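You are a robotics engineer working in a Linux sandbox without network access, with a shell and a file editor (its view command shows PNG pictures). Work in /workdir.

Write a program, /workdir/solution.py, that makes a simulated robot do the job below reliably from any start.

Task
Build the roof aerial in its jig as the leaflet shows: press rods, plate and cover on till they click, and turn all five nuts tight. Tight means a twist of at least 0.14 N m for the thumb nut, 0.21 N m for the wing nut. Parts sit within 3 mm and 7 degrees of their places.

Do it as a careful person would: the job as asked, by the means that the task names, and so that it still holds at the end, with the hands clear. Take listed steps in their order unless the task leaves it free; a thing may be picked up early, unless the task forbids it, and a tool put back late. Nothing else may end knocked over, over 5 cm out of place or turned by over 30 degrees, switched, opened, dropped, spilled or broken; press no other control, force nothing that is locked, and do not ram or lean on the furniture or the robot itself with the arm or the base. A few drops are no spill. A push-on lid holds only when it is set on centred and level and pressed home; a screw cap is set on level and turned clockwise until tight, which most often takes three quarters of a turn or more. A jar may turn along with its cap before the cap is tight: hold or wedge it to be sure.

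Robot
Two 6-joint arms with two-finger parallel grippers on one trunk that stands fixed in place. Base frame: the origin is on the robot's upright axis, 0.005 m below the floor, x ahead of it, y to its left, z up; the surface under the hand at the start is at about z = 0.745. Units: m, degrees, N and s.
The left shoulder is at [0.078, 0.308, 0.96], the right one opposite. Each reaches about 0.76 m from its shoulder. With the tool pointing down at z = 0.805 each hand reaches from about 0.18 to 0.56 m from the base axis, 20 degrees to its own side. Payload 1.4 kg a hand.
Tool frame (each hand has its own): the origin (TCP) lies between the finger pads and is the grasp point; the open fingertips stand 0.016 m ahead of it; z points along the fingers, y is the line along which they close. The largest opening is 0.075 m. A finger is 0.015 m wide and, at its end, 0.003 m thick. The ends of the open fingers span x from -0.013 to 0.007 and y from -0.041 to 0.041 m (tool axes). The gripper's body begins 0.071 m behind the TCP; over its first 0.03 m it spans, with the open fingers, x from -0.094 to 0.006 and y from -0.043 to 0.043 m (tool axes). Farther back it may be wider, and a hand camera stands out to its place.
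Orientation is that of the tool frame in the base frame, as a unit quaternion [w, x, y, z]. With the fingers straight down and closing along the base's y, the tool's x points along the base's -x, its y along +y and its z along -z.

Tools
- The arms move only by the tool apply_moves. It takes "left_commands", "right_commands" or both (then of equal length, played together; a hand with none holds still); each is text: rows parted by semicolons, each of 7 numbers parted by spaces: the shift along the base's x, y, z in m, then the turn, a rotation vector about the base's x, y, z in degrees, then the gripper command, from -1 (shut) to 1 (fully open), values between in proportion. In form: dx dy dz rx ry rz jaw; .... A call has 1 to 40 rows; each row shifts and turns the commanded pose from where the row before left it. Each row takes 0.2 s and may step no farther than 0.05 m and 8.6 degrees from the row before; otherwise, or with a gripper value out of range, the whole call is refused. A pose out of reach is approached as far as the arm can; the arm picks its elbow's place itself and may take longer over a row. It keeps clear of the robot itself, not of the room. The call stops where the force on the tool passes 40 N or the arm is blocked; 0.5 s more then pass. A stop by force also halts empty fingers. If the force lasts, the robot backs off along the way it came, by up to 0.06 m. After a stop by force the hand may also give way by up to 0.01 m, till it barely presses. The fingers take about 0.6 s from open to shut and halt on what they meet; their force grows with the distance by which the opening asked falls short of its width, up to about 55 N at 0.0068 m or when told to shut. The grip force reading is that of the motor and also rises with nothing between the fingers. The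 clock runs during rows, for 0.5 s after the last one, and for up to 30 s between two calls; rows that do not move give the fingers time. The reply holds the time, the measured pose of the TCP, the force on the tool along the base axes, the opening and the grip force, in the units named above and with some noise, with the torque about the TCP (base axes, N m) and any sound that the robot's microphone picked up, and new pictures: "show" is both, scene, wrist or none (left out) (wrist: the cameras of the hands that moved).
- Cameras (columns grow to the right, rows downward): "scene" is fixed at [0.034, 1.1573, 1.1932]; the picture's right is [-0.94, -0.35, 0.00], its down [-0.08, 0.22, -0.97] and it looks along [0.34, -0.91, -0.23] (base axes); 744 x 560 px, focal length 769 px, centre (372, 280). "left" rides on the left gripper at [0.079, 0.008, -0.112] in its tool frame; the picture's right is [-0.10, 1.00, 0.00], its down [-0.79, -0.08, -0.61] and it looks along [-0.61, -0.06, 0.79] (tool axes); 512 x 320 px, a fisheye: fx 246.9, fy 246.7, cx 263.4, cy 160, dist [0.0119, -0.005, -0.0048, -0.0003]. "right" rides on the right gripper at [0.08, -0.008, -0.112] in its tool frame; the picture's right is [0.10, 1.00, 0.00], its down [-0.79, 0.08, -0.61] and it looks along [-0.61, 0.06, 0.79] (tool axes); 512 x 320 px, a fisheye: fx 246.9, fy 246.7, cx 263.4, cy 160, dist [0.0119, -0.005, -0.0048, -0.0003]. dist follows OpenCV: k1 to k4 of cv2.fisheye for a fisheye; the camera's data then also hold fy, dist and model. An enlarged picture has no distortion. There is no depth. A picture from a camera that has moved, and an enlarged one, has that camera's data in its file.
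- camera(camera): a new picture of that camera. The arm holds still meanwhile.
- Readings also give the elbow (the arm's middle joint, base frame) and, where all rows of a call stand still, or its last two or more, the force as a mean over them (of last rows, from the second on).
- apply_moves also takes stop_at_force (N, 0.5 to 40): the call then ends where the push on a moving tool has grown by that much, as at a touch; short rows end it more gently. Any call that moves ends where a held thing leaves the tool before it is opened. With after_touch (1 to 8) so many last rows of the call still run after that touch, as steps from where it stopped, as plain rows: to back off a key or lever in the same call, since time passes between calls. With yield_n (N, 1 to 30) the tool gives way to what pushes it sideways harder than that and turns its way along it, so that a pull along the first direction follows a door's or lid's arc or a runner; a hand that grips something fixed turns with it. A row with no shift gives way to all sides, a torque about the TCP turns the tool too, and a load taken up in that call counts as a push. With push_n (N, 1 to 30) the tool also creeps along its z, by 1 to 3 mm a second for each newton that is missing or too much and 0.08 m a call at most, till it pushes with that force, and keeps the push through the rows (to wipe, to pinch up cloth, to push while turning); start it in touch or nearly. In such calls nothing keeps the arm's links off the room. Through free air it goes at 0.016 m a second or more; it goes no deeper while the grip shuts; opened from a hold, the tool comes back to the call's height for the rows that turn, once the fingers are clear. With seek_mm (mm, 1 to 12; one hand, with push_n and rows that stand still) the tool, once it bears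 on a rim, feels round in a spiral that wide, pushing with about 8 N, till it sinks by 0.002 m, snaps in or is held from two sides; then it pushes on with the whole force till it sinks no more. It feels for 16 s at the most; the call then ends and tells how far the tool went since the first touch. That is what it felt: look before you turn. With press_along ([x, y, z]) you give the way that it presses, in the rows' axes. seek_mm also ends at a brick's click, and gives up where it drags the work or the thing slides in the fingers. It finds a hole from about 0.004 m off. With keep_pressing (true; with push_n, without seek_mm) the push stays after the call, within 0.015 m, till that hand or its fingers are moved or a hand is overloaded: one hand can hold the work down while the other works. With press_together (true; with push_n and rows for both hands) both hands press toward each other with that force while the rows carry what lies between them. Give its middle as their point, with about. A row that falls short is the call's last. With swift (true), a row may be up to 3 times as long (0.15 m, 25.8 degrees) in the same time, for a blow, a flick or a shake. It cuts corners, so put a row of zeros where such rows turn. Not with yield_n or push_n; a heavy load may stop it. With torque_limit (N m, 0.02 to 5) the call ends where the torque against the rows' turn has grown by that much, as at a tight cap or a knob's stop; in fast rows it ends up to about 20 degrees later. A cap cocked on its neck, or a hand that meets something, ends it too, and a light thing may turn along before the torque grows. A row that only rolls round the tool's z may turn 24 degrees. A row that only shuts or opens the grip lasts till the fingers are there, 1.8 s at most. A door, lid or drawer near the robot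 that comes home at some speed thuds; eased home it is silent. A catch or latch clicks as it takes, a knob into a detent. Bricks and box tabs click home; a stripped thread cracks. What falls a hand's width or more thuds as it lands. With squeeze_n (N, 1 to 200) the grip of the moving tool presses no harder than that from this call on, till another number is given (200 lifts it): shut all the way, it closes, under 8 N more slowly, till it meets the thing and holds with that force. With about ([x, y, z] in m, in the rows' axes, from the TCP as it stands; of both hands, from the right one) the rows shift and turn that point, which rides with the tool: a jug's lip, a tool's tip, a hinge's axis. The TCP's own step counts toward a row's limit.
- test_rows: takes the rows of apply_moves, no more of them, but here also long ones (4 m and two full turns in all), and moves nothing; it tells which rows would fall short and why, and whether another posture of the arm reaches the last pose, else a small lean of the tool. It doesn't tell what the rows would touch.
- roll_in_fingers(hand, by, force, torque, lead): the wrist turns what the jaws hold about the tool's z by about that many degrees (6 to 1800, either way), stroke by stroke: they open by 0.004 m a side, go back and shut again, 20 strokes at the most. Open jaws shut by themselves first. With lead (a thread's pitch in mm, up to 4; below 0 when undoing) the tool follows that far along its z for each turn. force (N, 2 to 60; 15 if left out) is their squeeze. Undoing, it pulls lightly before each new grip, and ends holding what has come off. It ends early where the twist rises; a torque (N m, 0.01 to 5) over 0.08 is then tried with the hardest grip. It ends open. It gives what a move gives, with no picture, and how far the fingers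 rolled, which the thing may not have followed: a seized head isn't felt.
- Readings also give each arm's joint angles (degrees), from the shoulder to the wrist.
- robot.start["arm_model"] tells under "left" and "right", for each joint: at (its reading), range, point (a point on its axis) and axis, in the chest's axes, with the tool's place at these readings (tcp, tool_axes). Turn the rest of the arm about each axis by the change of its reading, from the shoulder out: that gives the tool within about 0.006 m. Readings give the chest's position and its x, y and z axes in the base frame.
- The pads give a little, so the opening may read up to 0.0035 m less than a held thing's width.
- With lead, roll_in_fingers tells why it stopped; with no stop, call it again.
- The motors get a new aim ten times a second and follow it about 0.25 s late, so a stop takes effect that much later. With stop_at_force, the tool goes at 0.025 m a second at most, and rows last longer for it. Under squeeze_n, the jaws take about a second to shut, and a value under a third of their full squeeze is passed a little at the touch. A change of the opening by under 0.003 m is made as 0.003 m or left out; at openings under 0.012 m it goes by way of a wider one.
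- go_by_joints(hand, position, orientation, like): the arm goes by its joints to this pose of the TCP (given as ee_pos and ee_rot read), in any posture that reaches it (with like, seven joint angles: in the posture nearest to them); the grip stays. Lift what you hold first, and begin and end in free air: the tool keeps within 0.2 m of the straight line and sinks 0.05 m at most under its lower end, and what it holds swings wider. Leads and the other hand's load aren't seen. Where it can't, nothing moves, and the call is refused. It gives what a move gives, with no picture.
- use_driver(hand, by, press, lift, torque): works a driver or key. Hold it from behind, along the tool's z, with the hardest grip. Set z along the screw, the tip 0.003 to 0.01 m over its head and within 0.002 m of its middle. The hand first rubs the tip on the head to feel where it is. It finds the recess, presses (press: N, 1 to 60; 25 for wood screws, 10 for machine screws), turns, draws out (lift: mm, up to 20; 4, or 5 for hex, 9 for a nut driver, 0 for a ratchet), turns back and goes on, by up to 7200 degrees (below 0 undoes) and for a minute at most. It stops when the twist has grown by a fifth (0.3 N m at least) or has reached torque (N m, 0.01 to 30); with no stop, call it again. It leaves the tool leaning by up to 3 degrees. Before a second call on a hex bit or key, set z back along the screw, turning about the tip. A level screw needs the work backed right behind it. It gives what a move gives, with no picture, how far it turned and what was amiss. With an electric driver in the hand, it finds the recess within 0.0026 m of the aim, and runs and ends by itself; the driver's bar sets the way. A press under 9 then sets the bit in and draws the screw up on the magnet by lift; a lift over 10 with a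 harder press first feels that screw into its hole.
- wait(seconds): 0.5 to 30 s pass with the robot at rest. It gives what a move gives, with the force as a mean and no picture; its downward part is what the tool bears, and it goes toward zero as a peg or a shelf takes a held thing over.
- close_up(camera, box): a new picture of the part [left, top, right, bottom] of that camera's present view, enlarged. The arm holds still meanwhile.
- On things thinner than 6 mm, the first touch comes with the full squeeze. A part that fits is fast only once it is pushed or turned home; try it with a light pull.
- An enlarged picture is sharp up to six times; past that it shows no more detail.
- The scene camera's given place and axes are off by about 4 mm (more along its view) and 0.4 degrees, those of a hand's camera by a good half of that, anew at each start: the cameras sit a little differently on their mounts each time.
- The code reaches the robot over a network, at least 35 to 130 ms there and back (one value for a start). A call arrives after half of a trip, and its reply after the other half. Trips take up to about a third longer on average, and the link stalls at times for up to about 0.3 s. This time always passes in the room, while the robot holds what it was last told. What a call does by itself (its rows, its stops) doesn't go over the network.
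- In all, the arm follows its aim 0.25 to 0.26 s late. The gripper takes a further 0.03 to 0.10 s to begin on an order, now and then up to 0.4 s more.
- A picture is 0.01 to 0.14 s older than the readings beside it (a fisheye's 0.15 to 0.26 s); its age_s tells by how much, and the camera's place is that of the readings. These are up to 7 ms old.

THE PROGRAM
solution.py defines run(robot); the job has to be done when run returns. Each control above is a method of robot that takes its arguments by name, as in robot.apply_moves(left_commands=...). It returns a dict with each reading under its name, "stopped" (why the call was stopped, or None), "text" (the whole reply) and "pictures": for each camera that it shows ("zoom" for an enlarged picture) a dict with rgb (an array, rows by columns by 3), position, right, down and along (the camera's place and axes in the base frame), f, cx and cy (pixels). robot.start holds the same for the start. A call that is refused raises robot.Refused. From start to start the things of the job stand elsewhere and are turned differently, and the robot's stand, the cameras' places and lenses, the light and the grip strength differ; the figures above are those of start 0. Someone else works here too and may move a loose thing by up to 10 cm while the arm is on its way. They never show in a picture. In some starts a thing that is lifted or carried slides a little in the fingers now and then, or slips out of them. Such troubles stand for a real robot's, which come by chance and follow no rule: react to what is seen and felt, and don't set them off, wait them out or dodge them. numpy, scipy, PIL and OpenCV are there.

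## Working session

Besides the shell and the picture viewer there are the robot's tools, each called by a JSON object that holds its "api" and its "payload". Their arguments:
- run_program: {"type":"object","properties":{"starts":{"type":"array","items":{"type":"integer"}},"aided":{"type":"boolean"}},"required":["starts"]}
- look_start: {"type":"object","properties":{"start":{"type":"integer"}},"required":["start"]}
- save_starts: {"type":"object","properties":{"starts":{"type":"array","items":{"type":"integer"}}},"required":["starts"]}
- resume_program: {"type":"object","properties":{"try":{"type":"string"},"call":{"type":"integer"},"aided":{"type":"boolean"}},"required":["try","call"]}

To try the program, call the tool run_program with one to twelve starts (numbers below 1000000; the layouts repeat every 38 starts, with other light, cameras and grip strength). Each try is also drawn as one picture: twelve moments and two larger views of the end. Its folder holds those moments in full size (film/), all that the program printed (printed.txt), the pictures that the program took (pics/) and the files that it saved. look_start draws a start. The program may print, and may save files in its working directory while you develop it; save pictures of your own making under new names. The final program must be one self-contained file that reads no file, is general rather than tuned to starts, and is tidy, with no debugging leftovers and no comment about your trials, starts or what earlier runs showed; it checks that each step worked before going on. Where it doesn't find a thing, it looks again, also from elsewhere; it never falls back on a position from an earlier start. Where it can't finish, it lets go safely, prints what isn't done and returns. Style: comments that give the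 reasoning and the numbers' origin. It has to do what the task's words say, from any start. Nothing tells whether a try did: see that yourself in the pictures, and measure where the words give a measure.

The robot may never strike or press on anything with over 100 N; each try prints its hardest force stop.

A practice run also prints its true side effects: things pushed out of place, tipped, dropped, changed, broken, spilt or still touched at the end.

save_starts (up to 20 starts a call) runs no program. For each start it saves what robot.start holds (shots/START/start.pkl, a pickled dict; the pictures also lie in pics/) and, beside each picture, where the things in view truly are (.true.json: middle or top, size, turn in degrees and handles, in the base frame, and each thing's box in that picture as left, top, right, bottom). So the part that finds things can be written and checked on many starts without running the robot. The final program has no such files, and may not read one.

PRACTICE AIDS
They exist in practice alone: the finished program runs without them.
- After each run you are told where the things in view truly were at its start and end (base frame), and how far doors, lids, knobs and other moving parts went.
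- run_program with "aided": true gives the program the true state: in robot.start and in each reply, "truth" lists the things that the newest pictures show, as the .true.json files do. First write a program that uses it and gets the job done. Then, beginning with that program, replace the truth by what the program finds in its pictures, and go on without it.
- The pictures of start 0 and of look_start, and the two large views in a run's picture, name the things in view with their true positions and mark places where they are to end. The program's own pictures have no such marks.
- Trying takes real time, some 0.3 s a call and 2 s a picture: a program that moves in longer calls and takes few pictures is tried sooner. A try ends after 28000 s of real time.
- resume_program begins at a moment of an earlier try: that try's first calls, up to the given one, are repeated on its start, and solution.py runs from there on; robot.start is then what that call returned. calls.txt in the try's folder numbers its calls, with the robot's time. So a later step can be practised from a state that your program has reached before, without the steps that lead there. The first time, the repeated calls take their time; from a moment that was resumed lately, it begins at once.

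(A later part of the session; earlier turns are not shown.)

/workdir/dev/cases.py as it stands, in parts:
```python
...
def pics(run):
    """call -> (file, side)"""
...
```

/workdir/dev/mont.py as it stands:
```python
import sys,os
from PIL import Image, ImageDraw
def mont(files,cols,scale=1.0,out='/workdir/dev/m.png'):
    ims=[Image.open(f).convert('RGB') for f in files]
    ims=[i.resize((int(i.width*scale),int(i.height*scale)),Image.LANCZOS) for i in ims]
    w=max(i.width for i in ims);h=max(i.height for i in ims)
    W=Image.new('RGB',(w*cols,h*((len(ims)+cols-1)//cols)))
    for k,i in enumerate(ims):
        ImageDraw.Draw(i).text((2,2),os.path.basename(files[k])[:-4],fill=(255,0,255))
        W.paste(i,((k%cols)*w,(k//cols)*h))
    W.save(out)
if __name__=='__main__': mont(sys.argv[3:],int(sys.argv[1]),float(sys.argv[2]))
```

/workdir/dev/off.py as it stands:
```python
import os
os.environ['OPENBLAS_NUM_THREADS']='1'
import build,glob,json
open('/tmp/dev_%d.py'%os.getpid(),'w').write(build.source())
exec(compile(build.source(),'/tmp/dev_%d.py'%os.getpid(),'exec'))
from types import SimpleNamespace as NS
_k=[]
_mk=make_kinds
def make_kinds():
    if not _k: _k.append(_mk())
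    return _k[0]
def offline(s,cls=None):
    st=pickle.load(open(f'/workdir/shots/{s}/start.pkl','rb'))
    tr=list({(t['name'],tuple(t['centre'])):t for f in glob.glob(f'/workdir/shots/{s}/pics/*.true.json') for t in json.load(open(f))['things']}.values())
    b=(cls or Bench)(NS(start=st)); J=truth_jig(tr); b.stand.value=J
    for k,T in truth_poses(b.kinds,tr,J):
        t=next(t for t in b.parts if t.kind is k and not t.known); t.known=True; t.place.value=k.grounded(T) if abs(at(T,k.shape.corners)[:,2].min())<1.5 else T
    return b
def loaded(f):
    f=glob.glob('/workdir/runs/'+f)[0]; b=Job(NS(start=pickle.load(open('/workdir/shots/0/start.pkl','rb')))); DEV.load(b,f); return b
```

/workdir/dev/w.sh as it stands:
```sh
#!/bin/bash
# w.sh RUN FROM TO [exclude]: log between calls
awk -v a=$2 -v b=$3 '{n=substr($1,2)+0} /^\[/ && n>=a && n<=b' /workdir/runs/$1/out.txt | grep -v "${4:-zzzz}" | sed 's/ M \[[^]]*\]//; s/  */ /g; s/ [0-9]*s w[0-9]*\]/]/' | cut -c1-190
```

View /workdir/runs/044_start9/film.png

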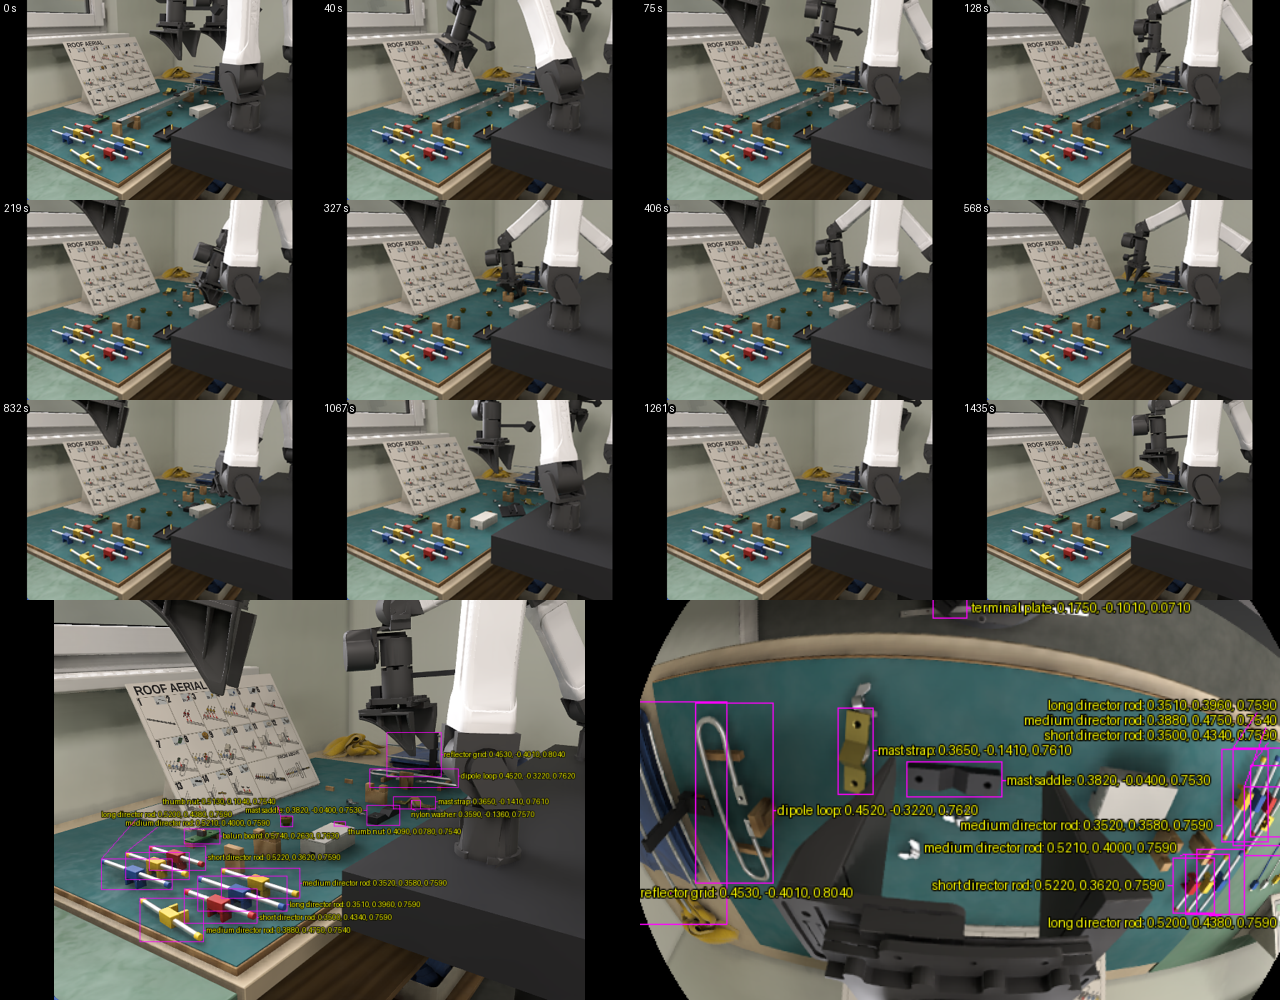

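```bash
cd /workdir/dev; ./w.sh 044_start9 82 141 "part " | cut -c1-230; ls ../runs/044_start9/f00[89]* ../runs/044_start9/f01[0-3]* | tail -32 | xargs -n1 basename | tr '\n' ' '
```

```text
[82] blob 52 [ 14. -431.] 87 None [('reflector', 0.71, 646, 98, 0), ('balun', 0.44, 317), ('strap', 0.41, 466)]
[82] STEP 0 saddle
[82] plan strap 1.58 right final [ 138.5 -215.6 8.1] -> [ 0. -228.1 62. ] up 1 0 w 25.05 tip [ 0. -1. 5.1] lean 9 8
[82] plan dipole 1.11 right final [ 3.4 -343. 10.4] -> [ 0. -27.6 53. ] up 0 0 w 52.93 tip [ -0.2 -56. 0.5] lean 0 0
[82] plan saddle 1.15 right final [ 76.7 -214.1 -0.1] -> [ 0. -228.1 48. ] up 0 0 w 24.0 tip [-16. -0. 3.] lean 0 0
[82] swing right 2 22
[84] fit 53 r saddle sc 0.8 len 404 d [ 0.6 -0.4 -0.9] [ 0.1 -0. -0.4] sur 1.38
[85] settle 0 [-0.8 0.8 -0.8]
[88] settle 2 [ 0.5 -0.3 0.8]
[89] gap 0.0 24.0 44.7
[91] MISHAP the fingers missed it
[91] plan saddle 1.16 right final [ 77.1 -214.3 -0.1] -> [ 0. -228.1 48. ] up 0 0 w 24.0 tip [-16. -0. 3.] lean 0 0
[91] swing right 1 22
[93] fit 54 r saddle sc 0.14 len 404 d [4.4 1.3 0.2] [ 0.1 0. -1.4] sur None
[93] blob 55 [ 77. -214.] 0 None [('saddle', 0.0, 322, 0, 0)]
[93] MISHAP it has moved
[93] aim right [ 77. -214.3 8. ] -0.1 [ 14. 44.5 63.9 61.1 -1.7 -13. ] 0.0
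[93] swing right 1 22
[95] fit 56 r jig sc 0.75 len 329 d [-0.3 0.5 1. ] [ 0. -0. -0.5] sur 2.92
[96] aim right [ 77. -214.3 8. ] -0.09 [ 14.2 42.9 75.2 46.6 -2.9 -13.1] 0.0
[96] swing right 1 22
[98] fit 57 r jig sc 0.77 len 233 d [-1.2 -1.1 0.3] [-0. -0. 0.2] sur 3.37
[100] blob 58 [ 76. -349.] 17 None [('saddle', 0.54, 224, 85, 13)]
[100] aim right [ 22. -170. 8.] 0.09 [ 10.3 35.7 80.4 62.4 5.5 -99.5] 0.0
[100] swing right 1 22
[102] fit 59 r jig sc 0.77 len 416 d [-0.8 -0.6 0.9] [-0.1 0.2 -0.2] sur 1.96
[104] blob 60 [ 22. -236.] 36 None [('saddle', 0.53, 255, 59, 0)]
[105] blob 61 [ 17. -211.] 36 None [('saddle', 0.69, 265, 98, 0), ('strap', 0.6, 270), ('balun', 0.52, 238)]
[105] plan saddle 14.84 right via [ 10.1 -200.3 0. ] -> [ 65. -228. 0.] up 0 0 w 26.36 tip [17.8 -1.1 7.4] lean 40 40
[105] swing right 2 22
[107] fit 62 r saddle sc 0.66 len 79 d [-1.5 -0.9 -0.2] [-0.1 0.1 -0.1] sur 1.58
[109] settle 1 [-1. -0.1 0. ]
[111] settle 1 [-0.2 -1. -0.3]
[112] gap 24.0 26.36 58.0
[112] lift [array([-0.4, -1.9, 2.3]), array([ -5.4, -25.8, 31.4])] -31.1
[114] fit 63 r saddle held sc 0.3 len 157 d [-1.2 -0.2 4.4] [-14.7 -1.6 -3.5] sur None
[115] fit 64 r saddle held sc 0.56 len 70 d [ -8.1 -10.9 -4.8] [ -4.6 8.5 -10.1] sur 3.12
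[115] swing right 1 10
[116] !! caught [ 0.4 -0.8 1.3 11.3 -2.3 -3.3]
[118] fit 65 r saddle held sc 0.27 len 132 d [ 0.4 1.6 -1.1] [4.2 0.6 1.2] sur None
[119] fit 66 r saddle held sc 0.37 len 235 d [ -3.2 -16.2 18. ] [-30.6 4.7 -11.2] sur None
[119] swing right 1 22
[120] !! caught [ 0.4 -1. 1.5 11.1 -2.4 -3. ]
[122] fit 67 r saddle held sc 0.39 len 149 d [ -4.1 -13.7 13.5] [-37.9 5.5 -8.5] sur None
[123] fit 68 r saddle held sc 0.49 len 110 d [-7.9 -1.4 21. ] [-53.5 2.6 -3.2] sur 3.5
[123] swing right 1 10
[124] !! caught [-0.2 -0.9 2.2 10.1 -1.4 -3.1]
[126] fit 69 r saddle held sc 0.4 len 157 d [ 1. 0.8 -2.1] [ 0.2 -1.2 2.4] sur 8.6
[126] MISHAP the arm is stopped on its way
[126] swing right 3 10
[127] !! apply_moves ['stopped in row 24 (right hand): the force on the tool passed its limit at 42 N (the readings are from after the stop); the commanded pose is now the measured one']
[127] !! caught [ 0.3 -0. 0. -0. 0. 0. ]
[129] fit 70 r saddle held sc 0.22 len 274 d [ 1.4 -2.3 -2. ] [ 5.3 -0.7 3.2] sur None
[130] fit 71 r saddle held sc 0.46 len 247 d [ 9.2 10.1 12.6] [-16.5 2.8 13.6] sur 3.56
[131] swing right 1 22
[133] fit 72 r saddle held sc 0.45 len 250 d [ 0.1 -1. 1.2] [0.8 0.5 0.5] sur 3.15
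[137] settle 1 [ 4.5 -19.1 -2. ]
[137] down [ 3.3 -17.7 2.9 -5.2 -1.9 -0.7] F [-1.4, 1.1, 7.4] gap 17.5
[139] !! apply_moves ['heard: thud']
[140] fit 73 r saddle sc 0.27 len 411 d [-2.1 10.4 2.9] [0.7 0.1 0.6] sur None
[140] blob 74 [-145. 102.] 0 None [('saddle', 0.08, 349, 14, 6)]
[140] MISHAP it has moved
[140] aim left [-145. 102. 8.] -0.25 [-30.5 26.7 93.7 67.2 -2.5 32.7] 0.0
[140] swing right 1 22
[141] !! apply_moves ['heard: thud']
f0080_050_B39dipole.jpg f0081_051_B79dipole.jpg f0082_052_B70reflector.jpg f0084_053_saddle.jpg f0093_054_saddle.jpg f0093_055_B00saddle.jpg f0095_056_jig.jpg f0098_057_jig.jpg f0100_058_B54saddle.jpg f0102_059_jig.jpg f0104_060_B52saddle.jpg f0105_061_B68saddle.jpg f0107_062_saddle.jpg f0114_063_saddle.jpg f0115_064_saddle.jpg f0118_065_saddle.jpg f0119_066_saddle.jpg f0122_067_saddle.jpg f0123_068_saddle.jpg f0126_069_saddle.jpg f0129_070_saddle.jpg f0130_071_saddle.jpg f0133_072_saddle.jpg 
```

```bash
cd /workdir/dev; R=../runs/044_start9; python mont.py 3 0.8 $R/f0084_053* $R/f0105_061* $R/f0107_062* $R/f0114_063* $R/f0115_064* $R/f0119_066*; grep -c "" /dev/null; for r in ../runs/03[5-9]_* ../runs/04[0-3]_*; do echo -n "$(basename $r): "; awk '/ gap [0-9.]+ [0-9.]+ [0-9.]+$/{n++} /MISHAP (it has moved|the fingers missed it|it lies)/{printf "%d ",n}' $r/out.txt; echo; done
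```

```text
0
035_start1: 
035_start5: 
036_start1: 
036_start5: 
037_start1: 
037_start5: 
038_start10: 
038_start3: 
039_start1: 
039_start14: 11 
040_start16: 
040_start5: 
041_start0: 4 5 6 26 
041_start13: 10 10 
041_start15: 
041_start7: 18 21 
042_start0: 
042_start18: 3 6 6 8 8 8 8 9 9 9 9 9 10 10 10 
042_start6: 0 3 4 5 6 7 8 8 11 11 11 15 15 
042_start8: 1 
043_start0: 7 7 11 
043_start18: 1 1 6 6 
043_start6: 1 
043_start7: 10 10 10 10 10 10 10 10 10 20 
```

View /workdir/dev/m.png

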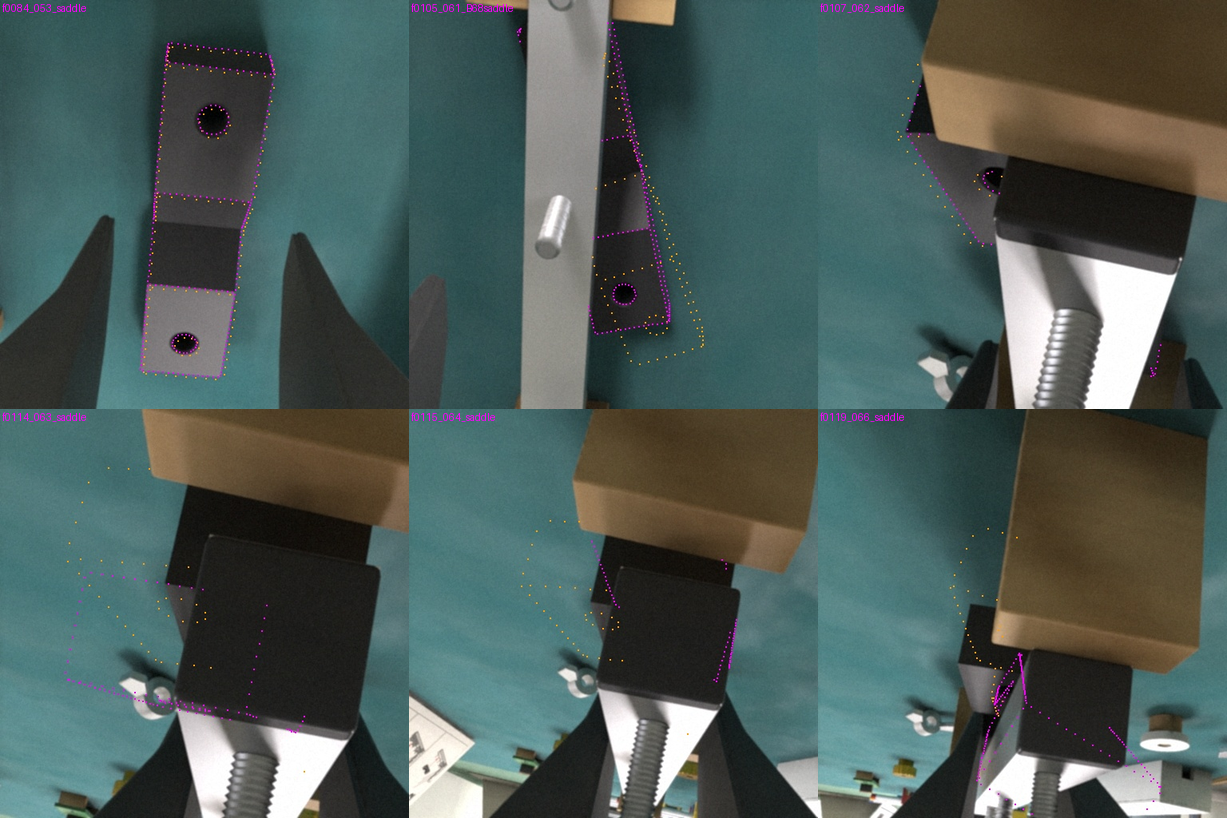

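```bash
cd /workdir/dev; grep "STEP\|MISHAP\|DROP\|!!\|GiveUp\|DONE\|plan \| gap [0-9.]* [0-9.]* " ../runs/044_start2/out.txt | grep -v "has fallen\|torque grew" | sed 's/  */ /g; s/ [0-9]*s w[0-9]*\]/]/' | cut -c1-140 | head -130
```

```text
[79] STEP 0 saddle
[79] plan strap 1.97 right final [ 140.7 -214.4 7.8] -> [ 0. -228.1 62. ] up 0 0 w 25.61 tip [ 0. -2. 5.3] lean 16 16
[79] plan washer 1.72 right final [ -79.1 -154.6 8.1] -> [ 0. -142.1 52. ] up 0 0 w 23.2 tip [ 0.5 -0. -1. ] lean 10 10
[79] plan wing nut NONE [ -32.5 -132.7 6.7 66.5 -69.9 -72.4]
[79] plan wing nut 3.92 right via [ -32.5 -132.7 6.7] -> [-145. -158. 2.8] up 88 25 w 32.6 tip [ 0. -3.5 12. ] lean 28 35
[87] gap 31.8 32.6 50.9
[98] plan wing nut 1.14 right final [-145.9 -156.5 0. ] -> [ 0. -142.1 62. ] up 0 0 w 32.6 tip [ 0. 0. 10.] lean 0 0
[98] plan dipole 1.13 right final [ 1.9 -340.7 8.6] -> [ 0. -27.6 53. ] up 1 0 w 52.93 tip [ -0.2 -56. 0.5] lean 1 0
[98] plan saddle 1.28 right final [ 78.6 -213.9 -0.1] -> [ 0. -228.1 48. ] up 0 0 w 24.0 tip [-16. 0. 3.] lean 0 0
[105] gap 23.4 24.0 51.0
[107] DROP saddle [ -70.1 -149.8 89.2] 8.03
[110] MISHAP it has slipped from the fingers
[121] plan saddle 8.94 right via [ -52.7 -158.7 13.3] -> [-85. -48. 8.5] up 91 45 w 14.05 tip [-13. 4.2 6.7] lean 4 45
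[128] gap 13.0 14.05 51.0
[137] plan saddle 1.13 right final [-87. -46.8 -0. ] -> [ 0. -228.1 48. ] up 0 0 w 24.0 tip [-16. -0. 3.] lean 0 0
[142] gap 23.3 24.0 50.6
[145] !! apply_moves ['stopped in row 11 (right hand): the held thing left the tool; the commanded pose is now the measured one']
[145] MISHAP it has slipped from the fingers
[156] plan saddle 10.68 left via [ -48.9 -175.9 18.7] -> [-85. -98. 8.5] up 145 45 w 14.32 tip [15.9 4.5 6.8] lean 56 55
[164] gap 13.3 14.32 50.7
[176] plan saddle 1.12 right final [-83.6 -96.8 0.1] -> [ 0. -228.1 48. ] up 0 0 w 24.0 tip [-16. -0. 3.] lean 0 0
[185] gap 23.3 24.0 51.1
[198] DONE saddle [1. 0.2 0.4]
[198] STEP 1 strap
[198] plan strap 1.98 right final [ 141.2 -214.3 8.9] -> [ 0. -228.1 62. ] up 1 0 w 25.61 tip [ 0. -2. 5.3] lean 16 16
[204] gap 24.9 25.61 51.3
[206] DROP strap [ -70. -281.7 99.6] 9.14
[209] MISHAP it has slipped from the fingers
[219] plan strap 1.17 right final [ -71.3 -283.8 11.5] -> [ 0. -228.1 62. ] up 13 0 w 24.0 tip [1.2 0. 5.1] lean 4 10
[224] gap 23.2 24.0 50.7
[228] !! apply_moves ['stopped in row 5 (right hand): the held thing left the tool; the commanded pose is now the measured one']
[228] MISHAP it has slipped from the fingers
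[234] plan strap 2.73 right final [ -32.8 -250.9 0.7] -> [ 0. -228.1 62. ] up 1 0 w 25.61 tip [ 0. -2. 5.3] lean 16 16
[242] gap 24.8 25.61 51.3
[259] DONE strap [0.7 0.8 0.6]
[259] STEP 2 reflector
[259] plan wing nut 5.13 right via [-154.3 -76.6 6.7] -> [-125. -37.5 6.7] up 88 88 w 9.3 tip [0. 2.7 4.7] lean 2 2
[259] plan wing nut 4.91 right via [-154.3 -76.6 6.7] -> [-116.8 -23.3 6.7] up 88 88 w 32.6 tip [ 0. -4. 14.] lean 2 2
[259] plan wing nut NONE [ 48.6 -44.9 6.7 73. -59.3 -61.4]
[259] plan wing nut 5.16 right via [ 48.6 -44.9 6.7] -> [-135. 152. 3.8] up 88 35 w 32.6 tip [ 0. -1.6 6.7] lean 18 35
[268] gap 31.8 32.6 50.8
[279] plan wing nut 1.5 right final [-135.2 153. 0. ] -> [ 0. -142.1 62. ] up 0 0 w 32.6 tip [ 0. -0.7 10.1] lean 10 10
[279] plan thumb nut NONE [34.8 11.7 -0. -0.1 -0.1 0.8]
[279] plan thumb nut 3.09 right via [34.8 11.7 -0. ] -> [ 75. -248. 0.] up 0 0 w 22.4 tip [ 1. -0. 8.7] lean 20 20
[287] gap 20.6 22.4 50.8
[297] plan thumb nut 1.52 right final [ 76.2 -248.3 0. ] -> [21. -4.1 65. ] up 0 0 w 22.4 tip [ 1. -0. 8.7] lean 20 20
[297] plan reflector 1.31 right final [ -0. -419.5 3.8] -> [ 0. -119.9 36.5] up 0 0 w 27.8 tip [4. 0. 9.4] lean 0 0
[303] gap 26.7 27.8 50.7
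[305] DROP reflector [ -8. -117.2 87.4] 22.15
[308] MISHAP it has slipped from the fingers
[318] plan reflector 3.57 right final [ -29.9 -136.5 70.7] -> [ 0. -119.9 36.5] up 85 0 w 27.8 tip [2.6 0. 9.6] lean 67 20
[320] MISHAP it has moved
[328] !! caught [ 0.2 -1.7 -1.4 0.4 0.8 0.1]
[330] !! caught [ 0.3 -1.4 -1.2 -0.3 1.6 -0. ]
[335] plan reflector 3.51 right final [ -36. -137.4 68.6] -> [ 0. -119.9 36.5] up 84 0 w 27.8 tip [2.6 0. 9.6] lean 66 20
[336] GiveUp time limit
[336] STEP 3 washer
[336] plan washer 3.3 right final [ -78.8 -154.7 7.8] -> [ 0. -142.1 52. ] up 0 0 w 23.14 tip [ 0.1 -0.2 0.8] lean 10 10
[339] MISHAP it has moved
[358] plan washer 2.19 right final [ -93.4 -242.1 56.9] -> [ 0. -142.1 52. ] up 63 0 w 23.2 tip [ 0. -1. -0.8] lean 43 20
[360] MISHAP it has moved
[379] plan washer 2.49 right final [-164.7 -213.2 18. ] -> [ 0. -142.1 52. ] up 60 0 w 23.2 tip [ 0. -1.5 -0.6] lean 30 30
[381] MISHAP it has moved
[400] plan washer 6.96 right via [ -74.8 -156.5 13.9] -> [ -64.9 -409.4 8.4] up 46 46 w 23.17 tip [-0.3 -0.4 1.5] lean 33 33
[405] gap 21.5 23.17 50.7
[415] plan washer 1.75 right final [ -63.6 -414. -0. ] -> [ 0. -142.1 52. ] up 0 0 w 23.14 tip [0. 0. 0.8] lean 0 0
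[420] gap 21.3 23.14 50.9
[422] DROP washer [-113.2 -187.3 109.7] 10.34
[425] MISHAP it has slipped from the fingers
[430] plan washer NONE [-107.6 -191.2 3.9 0.1 -0. -2. ]
[430] GiveUp no grip reaches the washer
[430] STEP 4 wing nut
[430] plan wing nut 4.96 right via [-154.2 -76.6 6.7] -> [-116.8 -23.3 6.7] up 88 88 w 32.6 tip [ 0. -4. 14.] lean 2 2
[430] plan wing nut 1.24 right final [-146.9 -156.6 0. ] -> [ 0. -142.1 62. ] up 0 0 w 32.6 tip [ 0. 0. 10.] lean 0 0
[430] plan wing nut 1.51 right final [-134.8 153.2 0. ] -> [ 0. -142.1 62. ] up 0 0 w 32.6 tip [ 0. -1.4 10.2] lean 20 20
[432] MISHAP it lies otherwise than it seemed
[432] plan wing nut 4.96 right via [-154.2 -76.6 6.7] -> [-116.8 -23.3 6.7] up 88 88 w 32.6 tip [ 0. -4. 14.] lean 2 2
[432] plan wing nut 1.23 right final [-155.4 -154.4 3.2] -> [ 0. -142.1 62. ] up 1 0 w 32.6 tip [ 0. 0. 10.] lean 1 0
[432] plan wing nut 1.51 right final [-134.8 153.2 0. ] -> [ 0. -142.1 62. ] up 0 0 w 32.6 tip [ 0. -1.4 10.2] lean 20 20
[438] gap 31.8 32.6 50.9
[441] DROP wing nut [ -95.4 -134.4 99. ] 16.53
[443] !! apply_moves ['heard: thud']
[444] MISHAP it has slipped from the fingers
[452] plan wing nut 4.96 right via [-154.2 -76.6 6.7] -> [-116.8 -23.3 6.7] up 88 88 w 32.6 tip [ 0. -4. 14.] lean 2 2
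[452] plan wing nut 6.01 left via [-105.8 -137.5 10.3] -> [-96.8 -23.3 6.7] up 118 88 w 9.3 tip [1.4 2.9 4.7] lean 34 20
[452] plan wing nut 1.51 right final [-134.8 153.2 0. ] -> [ 0. -142.1 62. ] up 0 0 w 32.6 tip [ 0. -1.4 10.2] lean 20 20
[458] gap 31.8 32.6 50.6
[486] DONE wing nut [0.6 4.5 0.1]
[486] STEP 5 plate
[486] plan thumb nut 2.34 left final [118.7 79.9 0. ] -> [21. -4.1 65. ] up 0 0 w 22.34 tip [ 1.3 -0.8 8.9] lean 30 30
[486] plan cover 1.49 right final [-102.3 66.6 0. ] -> [ 0. -4.1 53. ] up 0 0 w 50.0 tip [ 0. -2.7 12.5] lean 20 20
[486] plan plate 2.38 left final [-99.2 263.3 -0.1] -> [ 0. -4.1 36. ] up 0 0 w 50.0 tip [-0. -2. 13.5] lean 30 30
[494] gap 49.1 50.0 50.7
[496] DROP plate [-82.7 17.4 90.8] 2.28
[499] MISHAP it has slipped from the fingers
[509] plan plate 20.68 right via [-114.3 9.1 41.9] -> [-105. 182. 39.1] up 180 70 w 41.07 tip [-23.8 -24.4 13.5] lean 33 80
[516] gap 0.0 41.07 37.2
[518] MISHAP the fingers missed it
[518] plan plate 20.66 right via [-113.9 9.3 41.7] -> [-105. 182. 39.1] up 179 70 w 41.07 tip [-23.8 -24.4 13.5] lean 32 80
[520] MISHAP it has moved
[532] plan plate 12.23 right via [-91.8 129.6 29.3] -> [-105. 252. 11.5] up 151 35 w 22.9 tip [-14.8 -9.7 11.8] lean 54 63
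[539] gap 22.2 22.9 50.6
[549] plan plate 2.61 left final [-107.6 248.2 0. ] -> [ 0. -4.1 36. ] up 0 0 w 50.0 tip [-0. -1.4 13.2] lean 20 20
[557] gap 49.1 50.0 51.3
[581] !! apply_moves ['heard: snap']
[585] DONE plate [0.5 0.4 1. ]
[585] STEP 6 dipole
[585] plan dipole 1.14 right final [ 2.3 -340.7 8.5] -> [ 0. -27.6 53. ] up 1 0 w 52.93 tip [ -0.2 -56. 0.5] lean 1 0
[590] gap 52.5 52.93 51.5
[592] DROP dipole [-50.6 -2.7 97.9] 21.89
[595] MISHAP it has slipped from the fingers
[714] GiveUp time limit
[714] STEP 7 balun
[714] plan balun 3.33 left final [134.3 240.3 9.9] -> [ 0. -4.1 56. ] up 1 0 w 11.4 tip [1.6 0. 6.2] lean 30 30
[722] gap 11.0 11.4 50.8
[724] DROP balun [-109. 55.7 101.1] 30.92
[727] MISHAP it has slipped from the fingers
[872] plan balun 27.79 left via [ -79.1 -231.7 17.9] -> [-125. -18. 29.9] up 123 75 w 17.45 tip [-4.5 23.6 -1.4] lean 40 51
[876] MISHAP it has moved
[895] plan balun 19.53 right via [ -51.3 -140.4 39.8] -> [-85. -78. 29.9] up 112 75 w 24.93 tip [ 2.5 -3.2 7.1] lean 34 11
[897] MISHAP it has moved
[914] plan balun 16.43 left via [ -60.3 -152.9 69.4] -> [-85. -78. 9.2] up 119 50 w 15.85 tip [ 1.9 -8.6 6.6] lean 62 60
[918] MISHAP it has moved
[938] plan balun 10.62 left via [-124.2 -227.4 76.2] -> [-105. -28. 9.2] up 123 50 w 14.22 tip [-3. 1.6 6.9] lean 38 43
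[942] MISHAP it has moved
[960] plan balun 19.67 right via [ -65.9 -152.9 70.5] -> [-85. -78. 29.9] up 112 75 w 24.93 tip [ 2.5 -3.2 7.1] lean 34 11
[960] GiveUp time limit
[960] STEP 8 thumb nut
[960] plan thumb nut 1.83 right final [ 75.7 -248. 0. ] -> [21. -4.1 65. ] up 0 0 w 22.4 tip [0. 1. 8.7] lean 20 20
[960] plan thumb nut 2.33 left final [118.6 80. 0. ] -> [21. -4.1 65. ] up 0 0 w 22.34 tip [ 1.3 -0.8 8.9] lean 30 30
```

```bash
cd /workdir/dev; grep "STEP\|MISHAP\|DROP\|!!\|GiveUp\|DONE\|plan \| gap [0-9.]* [0-9.]* " ../runs/044_start2/out.txt | grep -v "has fallen\|torque grew" | sed 's/  */ /g; s/ [0-9]*s w[0-9]*\]/]/' | cut -c1-130 | tail -n +131 | grep -v "118.6 80\|has moved" | tail -32; ./w.sh 044_start2 727 745 "swing\|jig" | cut -c1-150
```

```text
[1013] plan thumb nut 1.86 right final [ 75.8 -247.4 0. ] -> [21. -4.1 65. ] up 0 0 w 22.4 tip [0. 1. 8.7] lean 20 20
[1026] plan thumb nut 1.85 right final [ 75.9 -247.4 0. ] -> [21. -4.1 65. ] up 0 0 w 22.4 tip [0. 1. 8.7] lean 20 20
[1039] plan thumb nut 1.86 right final [ 75.8 -247.4 0. ] -> [21. -4.1 65. ] up 0 0 w 22.4 tip [0. 1. 8.7] lean 20 20
[1052] plan thumb nut 1.84 right final [ 75.9 -247.4 0. ] -> [21. -4.1 65. ] up 0 0 w 22.4 tip [0. 1. 8.7] lean 20 20
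[1065] plan thumb nut 1.84 right final [ 76. -247.3 0. ] -> [21. -4.1 65. ] up 0 0 w 22.4 tip [0. 1. 8.7] lean 20 20
[1078] plan thumb nut 1.84 right final [ 75.9 -247.2 0. ] -> [21. -4.1 65. ] up 0 0 w 22.4 tip [0. 1. 8.7] lean 20 20
[1091] plan thumb nut 1.85 right final [ 75.9 -247.3 0. ] -> [21. -4.1 65. ] up 0 0 w 22.4 tip [0. 1. 8.7] lean 20 20
[1104] plan thumb nut 1.84 right final [ 75.9 -247.3 0. ] -> [21. -4.1 65. ] up 0 0 w 22.4 tip [0. 1. 8.7] lean 20 20
[1104] plan thumb nut 2.33 left final [118.7 80. 0. ] -> [21. -4.1 65. ] up 0 0 w 22.34 tip [ 1.3 -0.8 8.9] lean 30 30
[1117] plan thumb nut 1.85 right final [ 75.7 -247.4 0. ] -> [21. -4.1 65. ] up 0 0 w 22.4 tip [0. 1. 8.7] lean 20 20
[1117] plan thumb nut 2.33 left final [118.7 80. 0. ] -> [21. -4.1 65. ] up 0 0 w 22.34 tip [ 1.3 -0.8 8.9] lean 30 30
[1130] plan thumb nut 1.84 right final [ 75.8 -247.3 0. ] -> [21. -4.1 65. ] up 0 0 w 22.4 tip [0. 1. 8.7] lean 20 20
[1130] plan thumb nut 2.33 left final [118.7 80. 0. ] -> [21. -4.1 65. ] up 0 0 w 22.34 tip [ 1.3 -0.8 8.9] lean 30 30
[1143] plan thumb nut 1.86 right final [ 75.8 -247.3 0. ] -> [21. -4.1 65. ] up 0 0 w 22.4 tip [0. 1. 8.7] lean 20 20
[1143] plan thumb nut 2.33 left final [118.7 80. 0. ] -> [21. -4.1 65. ] up 0 0 w 22.34 tip [ 1.3 -0.8 8.9] lean 30 30
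[1156] plan thumb nut 1.84 right final [ 76. -247.2 0. ] -> [21. -4.1 65. ] up 0 0 w 22.4 tip [0. 1. 8.7] lean 20 20
[1156] plan thumb nut 2.33 left final [118.7 80. 0. ] -> [21. -4.1 65. ] up 0 0 w 22.34 tip [ 1.3 -0.8 8.9] lean 30 30
[1164] gap 19.7 22.4 50.7
[1166] DROP thumb nut [-17.4 16.7 98.1] 13.98
[1169] MISHAP it has slipped from the fingers
[1422] GiveUp time limit
[1422] STEP 9 cover
[1422] plan cover 8.94 left via [-102.5 66.6 0.1] -> [-105. 122. 0.] up 0 0 w 50.07 tip [-0.7 50.9 23.9] lean 13 13
[1433] plan cover 10.24 left via [-92.3 14.3 0.1] -> [-105. 122. 0.] up 0 0 w 51.29 tip [-0.5 45.3 20.9] lean 11 11
[1441] gap 50.9 51.29 51.5
[1451] !! apply_moves ['heard: thud']
[1452] plan cover 1.49 right final [-106.4 124.4 -0. ] -> [ 0. -4.1 53. ] up 0 0 w 50.0 tip [ 0. -2.7 12.5] lean 20 20
[1459] gap 49.3 50.0 51.3
[1461] DROP cover [-20.8 53.1 107.7] 8.83
[1464] MISHAP it has slipped from the fingers
[1484] plan cover 10.03 left via [34.1 47.1 15.4] -> [-105. 122. 26.4] up 48 35 w 50.1 tip [ 0.1 40.9 17. ] lean 57 15
[1501] GiveUp time limit
[727] MISHAP it has slipped from the fingers
[728] MISHAP it has fallen
[728] aim left [-112.7 59.4 8. ] 4.85 [-40.5 37.8 72.2 67.7 0.7 39.3] 1.0
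[732] blob 293 [-81. 5.] 100 None [('balun', 0.52, 282, 100, 0), ('dipole', 0.4, 445)]
[733] blob 294 [-164. -1.] 13 None [('balun', 0.37, 296, 96, 4)]
[733] aim left [-112.7 59.4 8. ] 4.83 [-39.4 42.1 73.5 62. 0.7 38.1] 1.0
[737] blob 296 [-82. 12.] 101 None [('balun', 0.57, 215, 94, 0), ('dipole', 0.39, 377)]
[738] blob 297 [-85. 0.] 101 None [('balun', 0.57, 213, 94, 0), ('dipole', 0.39, 378)]
[739] blob 298 [-165. 0.] 13 None [('balun', 0.5, 143, 95, 0)]
[740] blob 299 [-14. 215.] 18 None [('balun', 0.44, 178, 99, 9)]
[740] aim left [-130. 130. 62.] -0.11 [-33.9 23.5 81.8 72.1 0.3 32.6] 0.0
[744] blob 301 [-81. -2.] 78 None [('dipole', 0.58, 415, 87, 0), ('balun', 0.52, 317)]
[745] blob 302 [-104. -12.] 78 None [('dipole', 0.58, 437, 88, 0), ('balun', 0.44, 329)]
```

```bash
cd /workdir/dev; R=../runs/044_start2; ./w.sh 044_start2 1013 1026 "swing" | cut -c1-150; ./w.sh 044_start2 1169 1185 "swing\|jig" | cut -c1-150; python - <<'E'
from cases import *
P=pics('044_start2'); print(' '.join(P[c][0] for c in (731,736,743,1173) if c in P), file=open('/tmp/l','w'))
E
python mont.py 3 0.8 $(cat /tmp/l) $R/f0737* $(ls $R/f101[4-7]* | tail -1)
```

```text
[1013] blob 469 [ 108. -150.] 61 None [('dipole', 0.38, 390, 56, 1)]
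[1013] plan thumb nut 1.86 right final [ 75.8 -247.4 0. ] -> [21. -4.1 65. ] up 0 0 w 22.4 tip [0. 1. 8.7] lean 20 20
[1013] plan thumb nut 2.33 left final [118.6 80. 0. ] -> [21. -4.1 65. ] up 0 0 w 22.34 tip [ 1.3 -0.8 8.9] lean 30 30
[1016] fit 470 r thumb nut sc 0.44 len 135 d [ 3.6 -0.3 0. ] [-0.1 -0. 0.5] sur None
[1016] blob 471 [ 76. -247.] 0 None [('thumb nut', 0.44, 135, 97, 0)]
[1016] MISHAP it has moved
[1016] aim right [ 75.8 -247.3 8. ] 0.07 [-8.9 40.5 71.2 57.2 17.1 -2.1] 0.0
[1020] fit 472 r jig sc 0.77 len 298 d [-0. 0.1 0.1] [ 0. 0. -0.] sur 0.35
[1022] blob 473 [ 119. -185.] 63 None [('dipole', 0.3, 423), ('thumb nut', 0.27, 136, 68, 1)]
[1023] blob 474 [ 75. -342.] 37 None [('thumb nut', 0.22, 148, 61, 28)]
[1024] blob 475 [ 0. -419.] 26 None [('thumb nut', 0.34, 143, 88, 1)]
[1025] blob 476 [ 79. -248.] 17 None [('thumb nut', 0.8, 151, 100, 0), ('washer', 0.64, 142), ('balun', 0.36, 286)]
[1026] blob 477 [ 108. -151.] 61 None [('dipole', 0.37, 390, 57, 0)]
[1026] plan thumb nut 1.85 right final [ 75.9 -247.4 0. ] -> [21. -4.1 65. ] up 0 0 w 22.4 tip [0. 1. 8.7] lean 20 20
[1026] plan thumb nut 2.33 left final [118.6 80. 0. ] -> [21. -4.1 65. ] up 0 0 w 22.34 tip [ 1.3 -0.8 8.9] lean 30 30
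[1169] MISHAP it has slipped from the fingers
[1170] MISHAP it has fallen
[1170] aim left [-20.1 16.4 8. ] 0.05 [-48.2 33.7 84.5 41.8 19. 43. ] 0.0
[1176] blob 562 [-65. 9.] 56 None [('dipole', 0.17, 151, 88, 0), ('thumb nut', 0.17, 156)]
[1177] blob 563 [ -81. -152.] 14 None [('thumb nut', 0.38, 162, 57, 4)]
[1178] blob 564 [-9. 64.] 16 None [('thumb nut', 0.22, 147, 53, 0)]
[1179] blob 565 [ -14. -134.] 20 None [('thumb nut', 0.14, 60, 94, 0)]
[1179] aim left [-20.1 16.4 8. ] 0.05 [-45.5 39.8 81.1 38.3 18. 40.4] 0.0
[1183] blob 567 [-59. 9.] 50 None [('thumb nut', 0.4, 142, 100, 0)]
[1184] blob 568 [ -81. -150.] 15 None [('thumb nut', 0.41, 173, 61, 2)]
[1185] blob 569 [-9. 66.] 16 None [('thumb nut', 0.39, 141, 79, 0)]
```

View /workdir/dev/m.png

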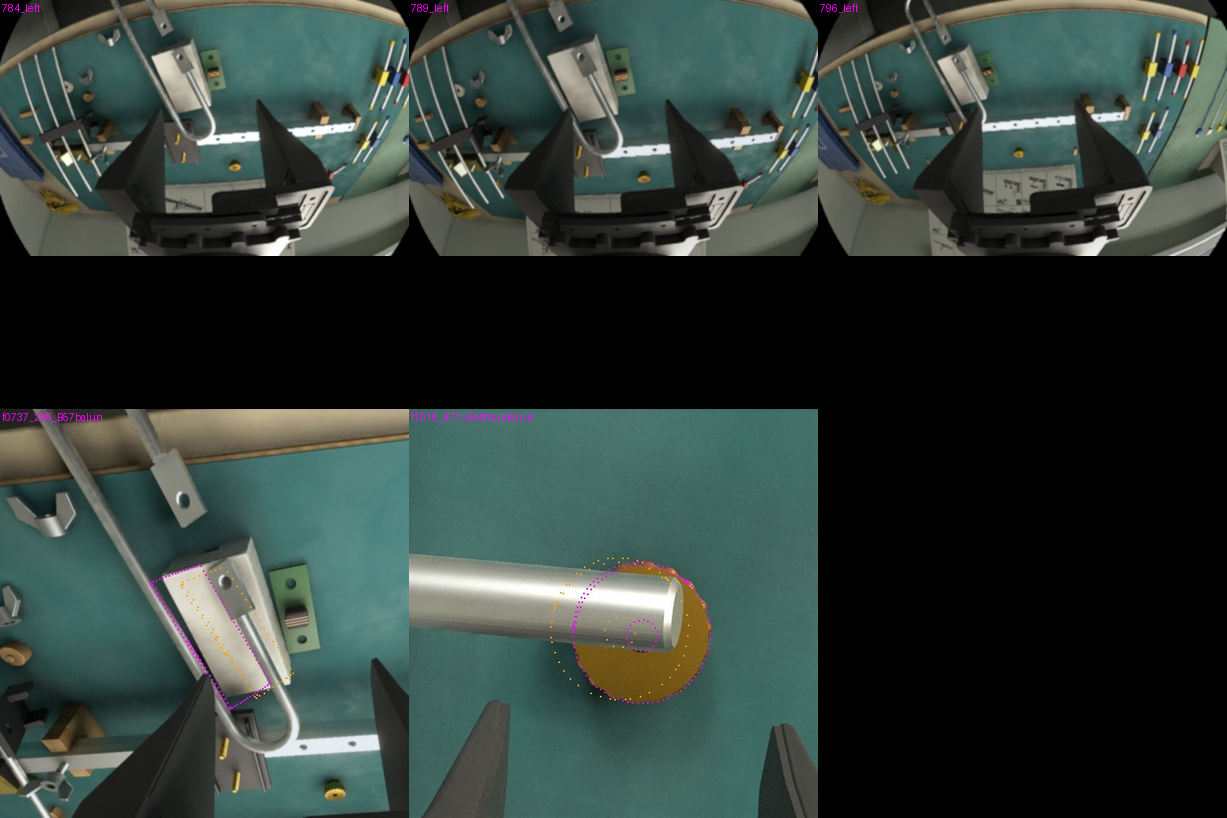

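```bash
cd /workdir/runs; for r in 0[2-4]*_start*; do [ -f $r/out.txt ] && awk -v r=$r '/ plan /{k=$5" "$6} / gap [0-9.]+ [0-9.]+ [0-9.]+$/{n++} /left the tool/{s=s" "n":"k} END{if(n>3||s) printf "%s picks %d %s; ",r,n,s}' $r/out.txt; done; echo; sed -n 1,125p ../dev/src/30_view.py
```

```text
020_start10 picks 4 ; 031_start1 picks 28  27:thumb nut; 031_start5 picks 27 ; 038_start10 picks 9  6:wing nut; 038_start3 picks 4 ; 039_start1 picks 28 ; 039_start14 picks 34 ; 040_start16 picks 12 ; 040_start5 picks 29 ; 041_start0 picks 28  13:medium rod; 041_start13 picks 37 ; 041_start15 picks 30 ; 041_start7 picks 22 ; 042_start0 picks 14  4:short rod; 042_start18 picks 10 ; 042_start6 picks 29 ; 042_start8 picks 31  2:balun 7.56 24:wing nut; 043_start0 picks 34  13:thumb nut; 043_start18 picks 18 ; 043_start6 picks 9 ; 043_start7 picks 28 ; 044_start2 picks 25  4:saddle 1.13 8:strap 1.17; 044_start9 picks 25 ; 

# ----------------------------------------------------------------------------
# Pictures
# ----------------------------------------------------------------------------

class Lens:
    """Between points in a camera's axes and pixels (their centres at whole numbers)."""

    def __init__(self, picture):
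        self.f = np.array([picture["f"], picture.get("fy", picture["f"])])
        self.centre = np.array([picture["cx"], picture["cy"]]) - 0.5
        self.size = np.array(picture["rgb"].shape[1::-1])
        self.fisheye = np.r_[picture["dist"][::-1], 1] if picture.get("model") == "fisheye" else None

    def pixels(self, points):
        if self.fisheye is None:
            return points[..., :2] / points[..., 2:].clip(1e-3) * self.f + self.centre
        theta = np.arctan2(norm(points[..., :2], axis=-1, keepdims=True), points[..., 2:])
        return unit(points[..., :2]) * theta * np.polyval(self.fisheye, theta ** 2) * self.f + self.centre

    def rays(self, pixels):
        flat = (pixels - self.centre) / self.f
        if self.fisheye is None:
            return unit(np.concatenate([flat, np.ones_like(flat[..., :1])], -1))
        theta = bent = norm(flat, axis=-1, keepdims=True)
        for _ in range(4):
            theta = bent / np.polyval(self.fisheye, theta ** 2)
        return np.concatenate([unit(flat) * np.sin(theta), np.cos(theta)], -1)

    def shows(self, points, border=3):
        uv = self.pixels(points)
        # The fisheye's picture ends in a black rim about 60 degrees off its axis.
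        ahead = unit(points)[..., 2] > np.cos(57 * RAD)
        return ahead & (uv > border).all(-1) & (uv < self.size - 1 - border).all(-1)


def sample(image, uv):
    """The image's values at pixel positions (a two-dimensional array of them)."""
    return cv2.remap(image, uv.astype(np.float32), None, cv2.INTER_LINEAR,
                     borderMode=cv2.BORDER_REPLICATE)


class Picture(Lens):
    """A picture with its colour gradients."""

    DIRECTIONS = 12

    def __init__(self, picture):
        super().__init__(picture)
        self.rgb = np.asarray(picture["rgb"], np.float32)
        # On a log scale an edge is as strong in the shade as in the light.
        self.log = np.log(self.rgb + 25)
        self.dx, self.dy, self.grain = self.gradients(cv2.GaussianBlur(self.log, (0, 0), 0.9))
        self.edge_maps = {}
        # Green over red and blue over green, as logs: a colour cast only shifts them.
        self.chroma = np.diff(np.log(cv2.GaussianBlur(self.rgb, (0, 0), 1) + 6))

    @staticmethod
    def gradients(image):
        dx = cv2.Scharr(image, -1, 1, 0, scale=1 / 32)
        dy = cv2.Scharr(image, -1, 0, 1, scale=1 / 32)
        return dx, dy, max(float(np.median(norm(dx[::3, ::3], axis=2))), 0.004)

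    @staticmethod
    def edginess(across, along, grain):
        """From 0 to 1: how clearly squared gradients show an edge of one direction."""
        return across / (across + (5 * grain) ** 2) * (across / (across + along + 1e-12)) ** 3

    def edges_near(self, uv, normals, reach):
        """The clearest edges across each sample: their offsets (px) and clearness."""
        steps = np.arange(-reach, reach + 1)
        tangents = normals[:, ::-1] * [-1, 1]
        line = uv[:, None] + steps[:, None] * normals[:, None]
        dx, dy = (sum(sample(g, line + k * tangents[:, None]) for k in (-1.5, 0, 1.5)) / 3
                  for g in (self.dx, self.dy))
        nx, ny = normals.T[:, :, None, None]
        across, along = ((dx * nx + dy * ny) ** 2).sum(2), ((dy * nx - dx * ny) ** 2).sum(2)
        size = np.sqrt(across)
        before, here, after = size[:, :-2], size[:, 1:-1], size[:, 2:]
        clear = self.edginess(across, along, self.grain)[:, 1:-1] * ((here >= before) & (here > after))
        offsets = steps[1:-1] + (0.5 * (after - before) / (2 * here - before - after).clip(1e-9)).clip(-1, 1)
        best = np.argsort(-clear, 1)[:, :6]
        return np.take_along_axis(offsets, best, 1), np.take_along_axis(clear, best, 1)

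    def edge_map(self, step):
        """Per direction, how near an edge each block of step x step pixels is."""
        if step not in self.edge_maps:
            fine = max(1, step // 2)
            small = cv2.resize(self.log, None, fx=1 / fine, fy=1 / fine, interpolation=cv2.INTER_AREA)
            dx, dy, grain = self.gradients(cv2.GaussianBlur(small, (0, 0), 0.7))
            xx, xy, yy = (dx * dx).sum(2), (dx * dy).sum(2), (dy * dy).sum(2)
            maps = []
            for a in np.arange(self.DIRECTIONS) * np.pi / self.DIRECTIONS:
                c, s = float(np.cos(a)), float(np.sin(a))
                across = c * c * xx + 2 * c * s * xy + s * s * yy
                m = cv2.dilate(self.edginess(across, xx + yy - across, 1.5 * grain), np.ones((3, 3)))
                m = cv2.resize(m, None, fx=fine / step, fy=fine / step, interpolation=cv2.INTER_AREA)
                # Taking off part of the local mean keeps clutter from matching everything.
                maps.append(m - 0.5 * cv2.blur(m, (11, 11)))
            self.edge_maps[step] = np.array(maps)
        return self.edge_maps[step]

    def shift_scores(self, uv, normals, weights, step, reach):
        """How well the samples meet edges when shifted by up to reach blocks."""
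        maps = np.pad(self.edge_map(step), ((0, 0), (2 * reach + 2,) * 2, (2 * reach + 2,) * 2))
        windows = np.lib.stride_tricks.sliding_window_view(maps, (2 * reach + 1,) * 2, (1, 2))
        direction = np.round(np.arctan2(normals[:, 1], normals[:, 0]) / np.pi * self.DIRECTIONS)
        cell = (np.floor((uv + 0.5) / step) + reach + 2).astype(int)
        cell = cell.clip(0, np.array(windows.shape[2:0:-1]) - 1)
        picked = windows[direction.astype(int) % self.DIRECTIONS, cell[:, 1], cell[:, 0]]
        return np.tensordot(weights.astype(np.float32), picked, 1)

    def trace(self, T, points, tangents):
        """Edge samples of a shape at pose T (camera axes), as the picture shows them.

        Returns their pixels, their normals, and by how many pixels each moves along
        its normal when the shape is nudged in its own axes.
        """
        seen = at(T, points)
        uv = self.pixels(seen)
        slope = np.stack([self.pixels(seen + 0.01 * axis) - uv for axis in T[:3, :3].T], 1) * 100
        normals = unit(np.einsum("nk,nkp->np", tangents, slope))[:, ::-1] * [-1, 1]
        by_shift = np.einsum("np,nkp->nk", normals, slope)
        return uv, normals, np.c_[by_shift, np.cross(points, by_shift) * RAD]
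```

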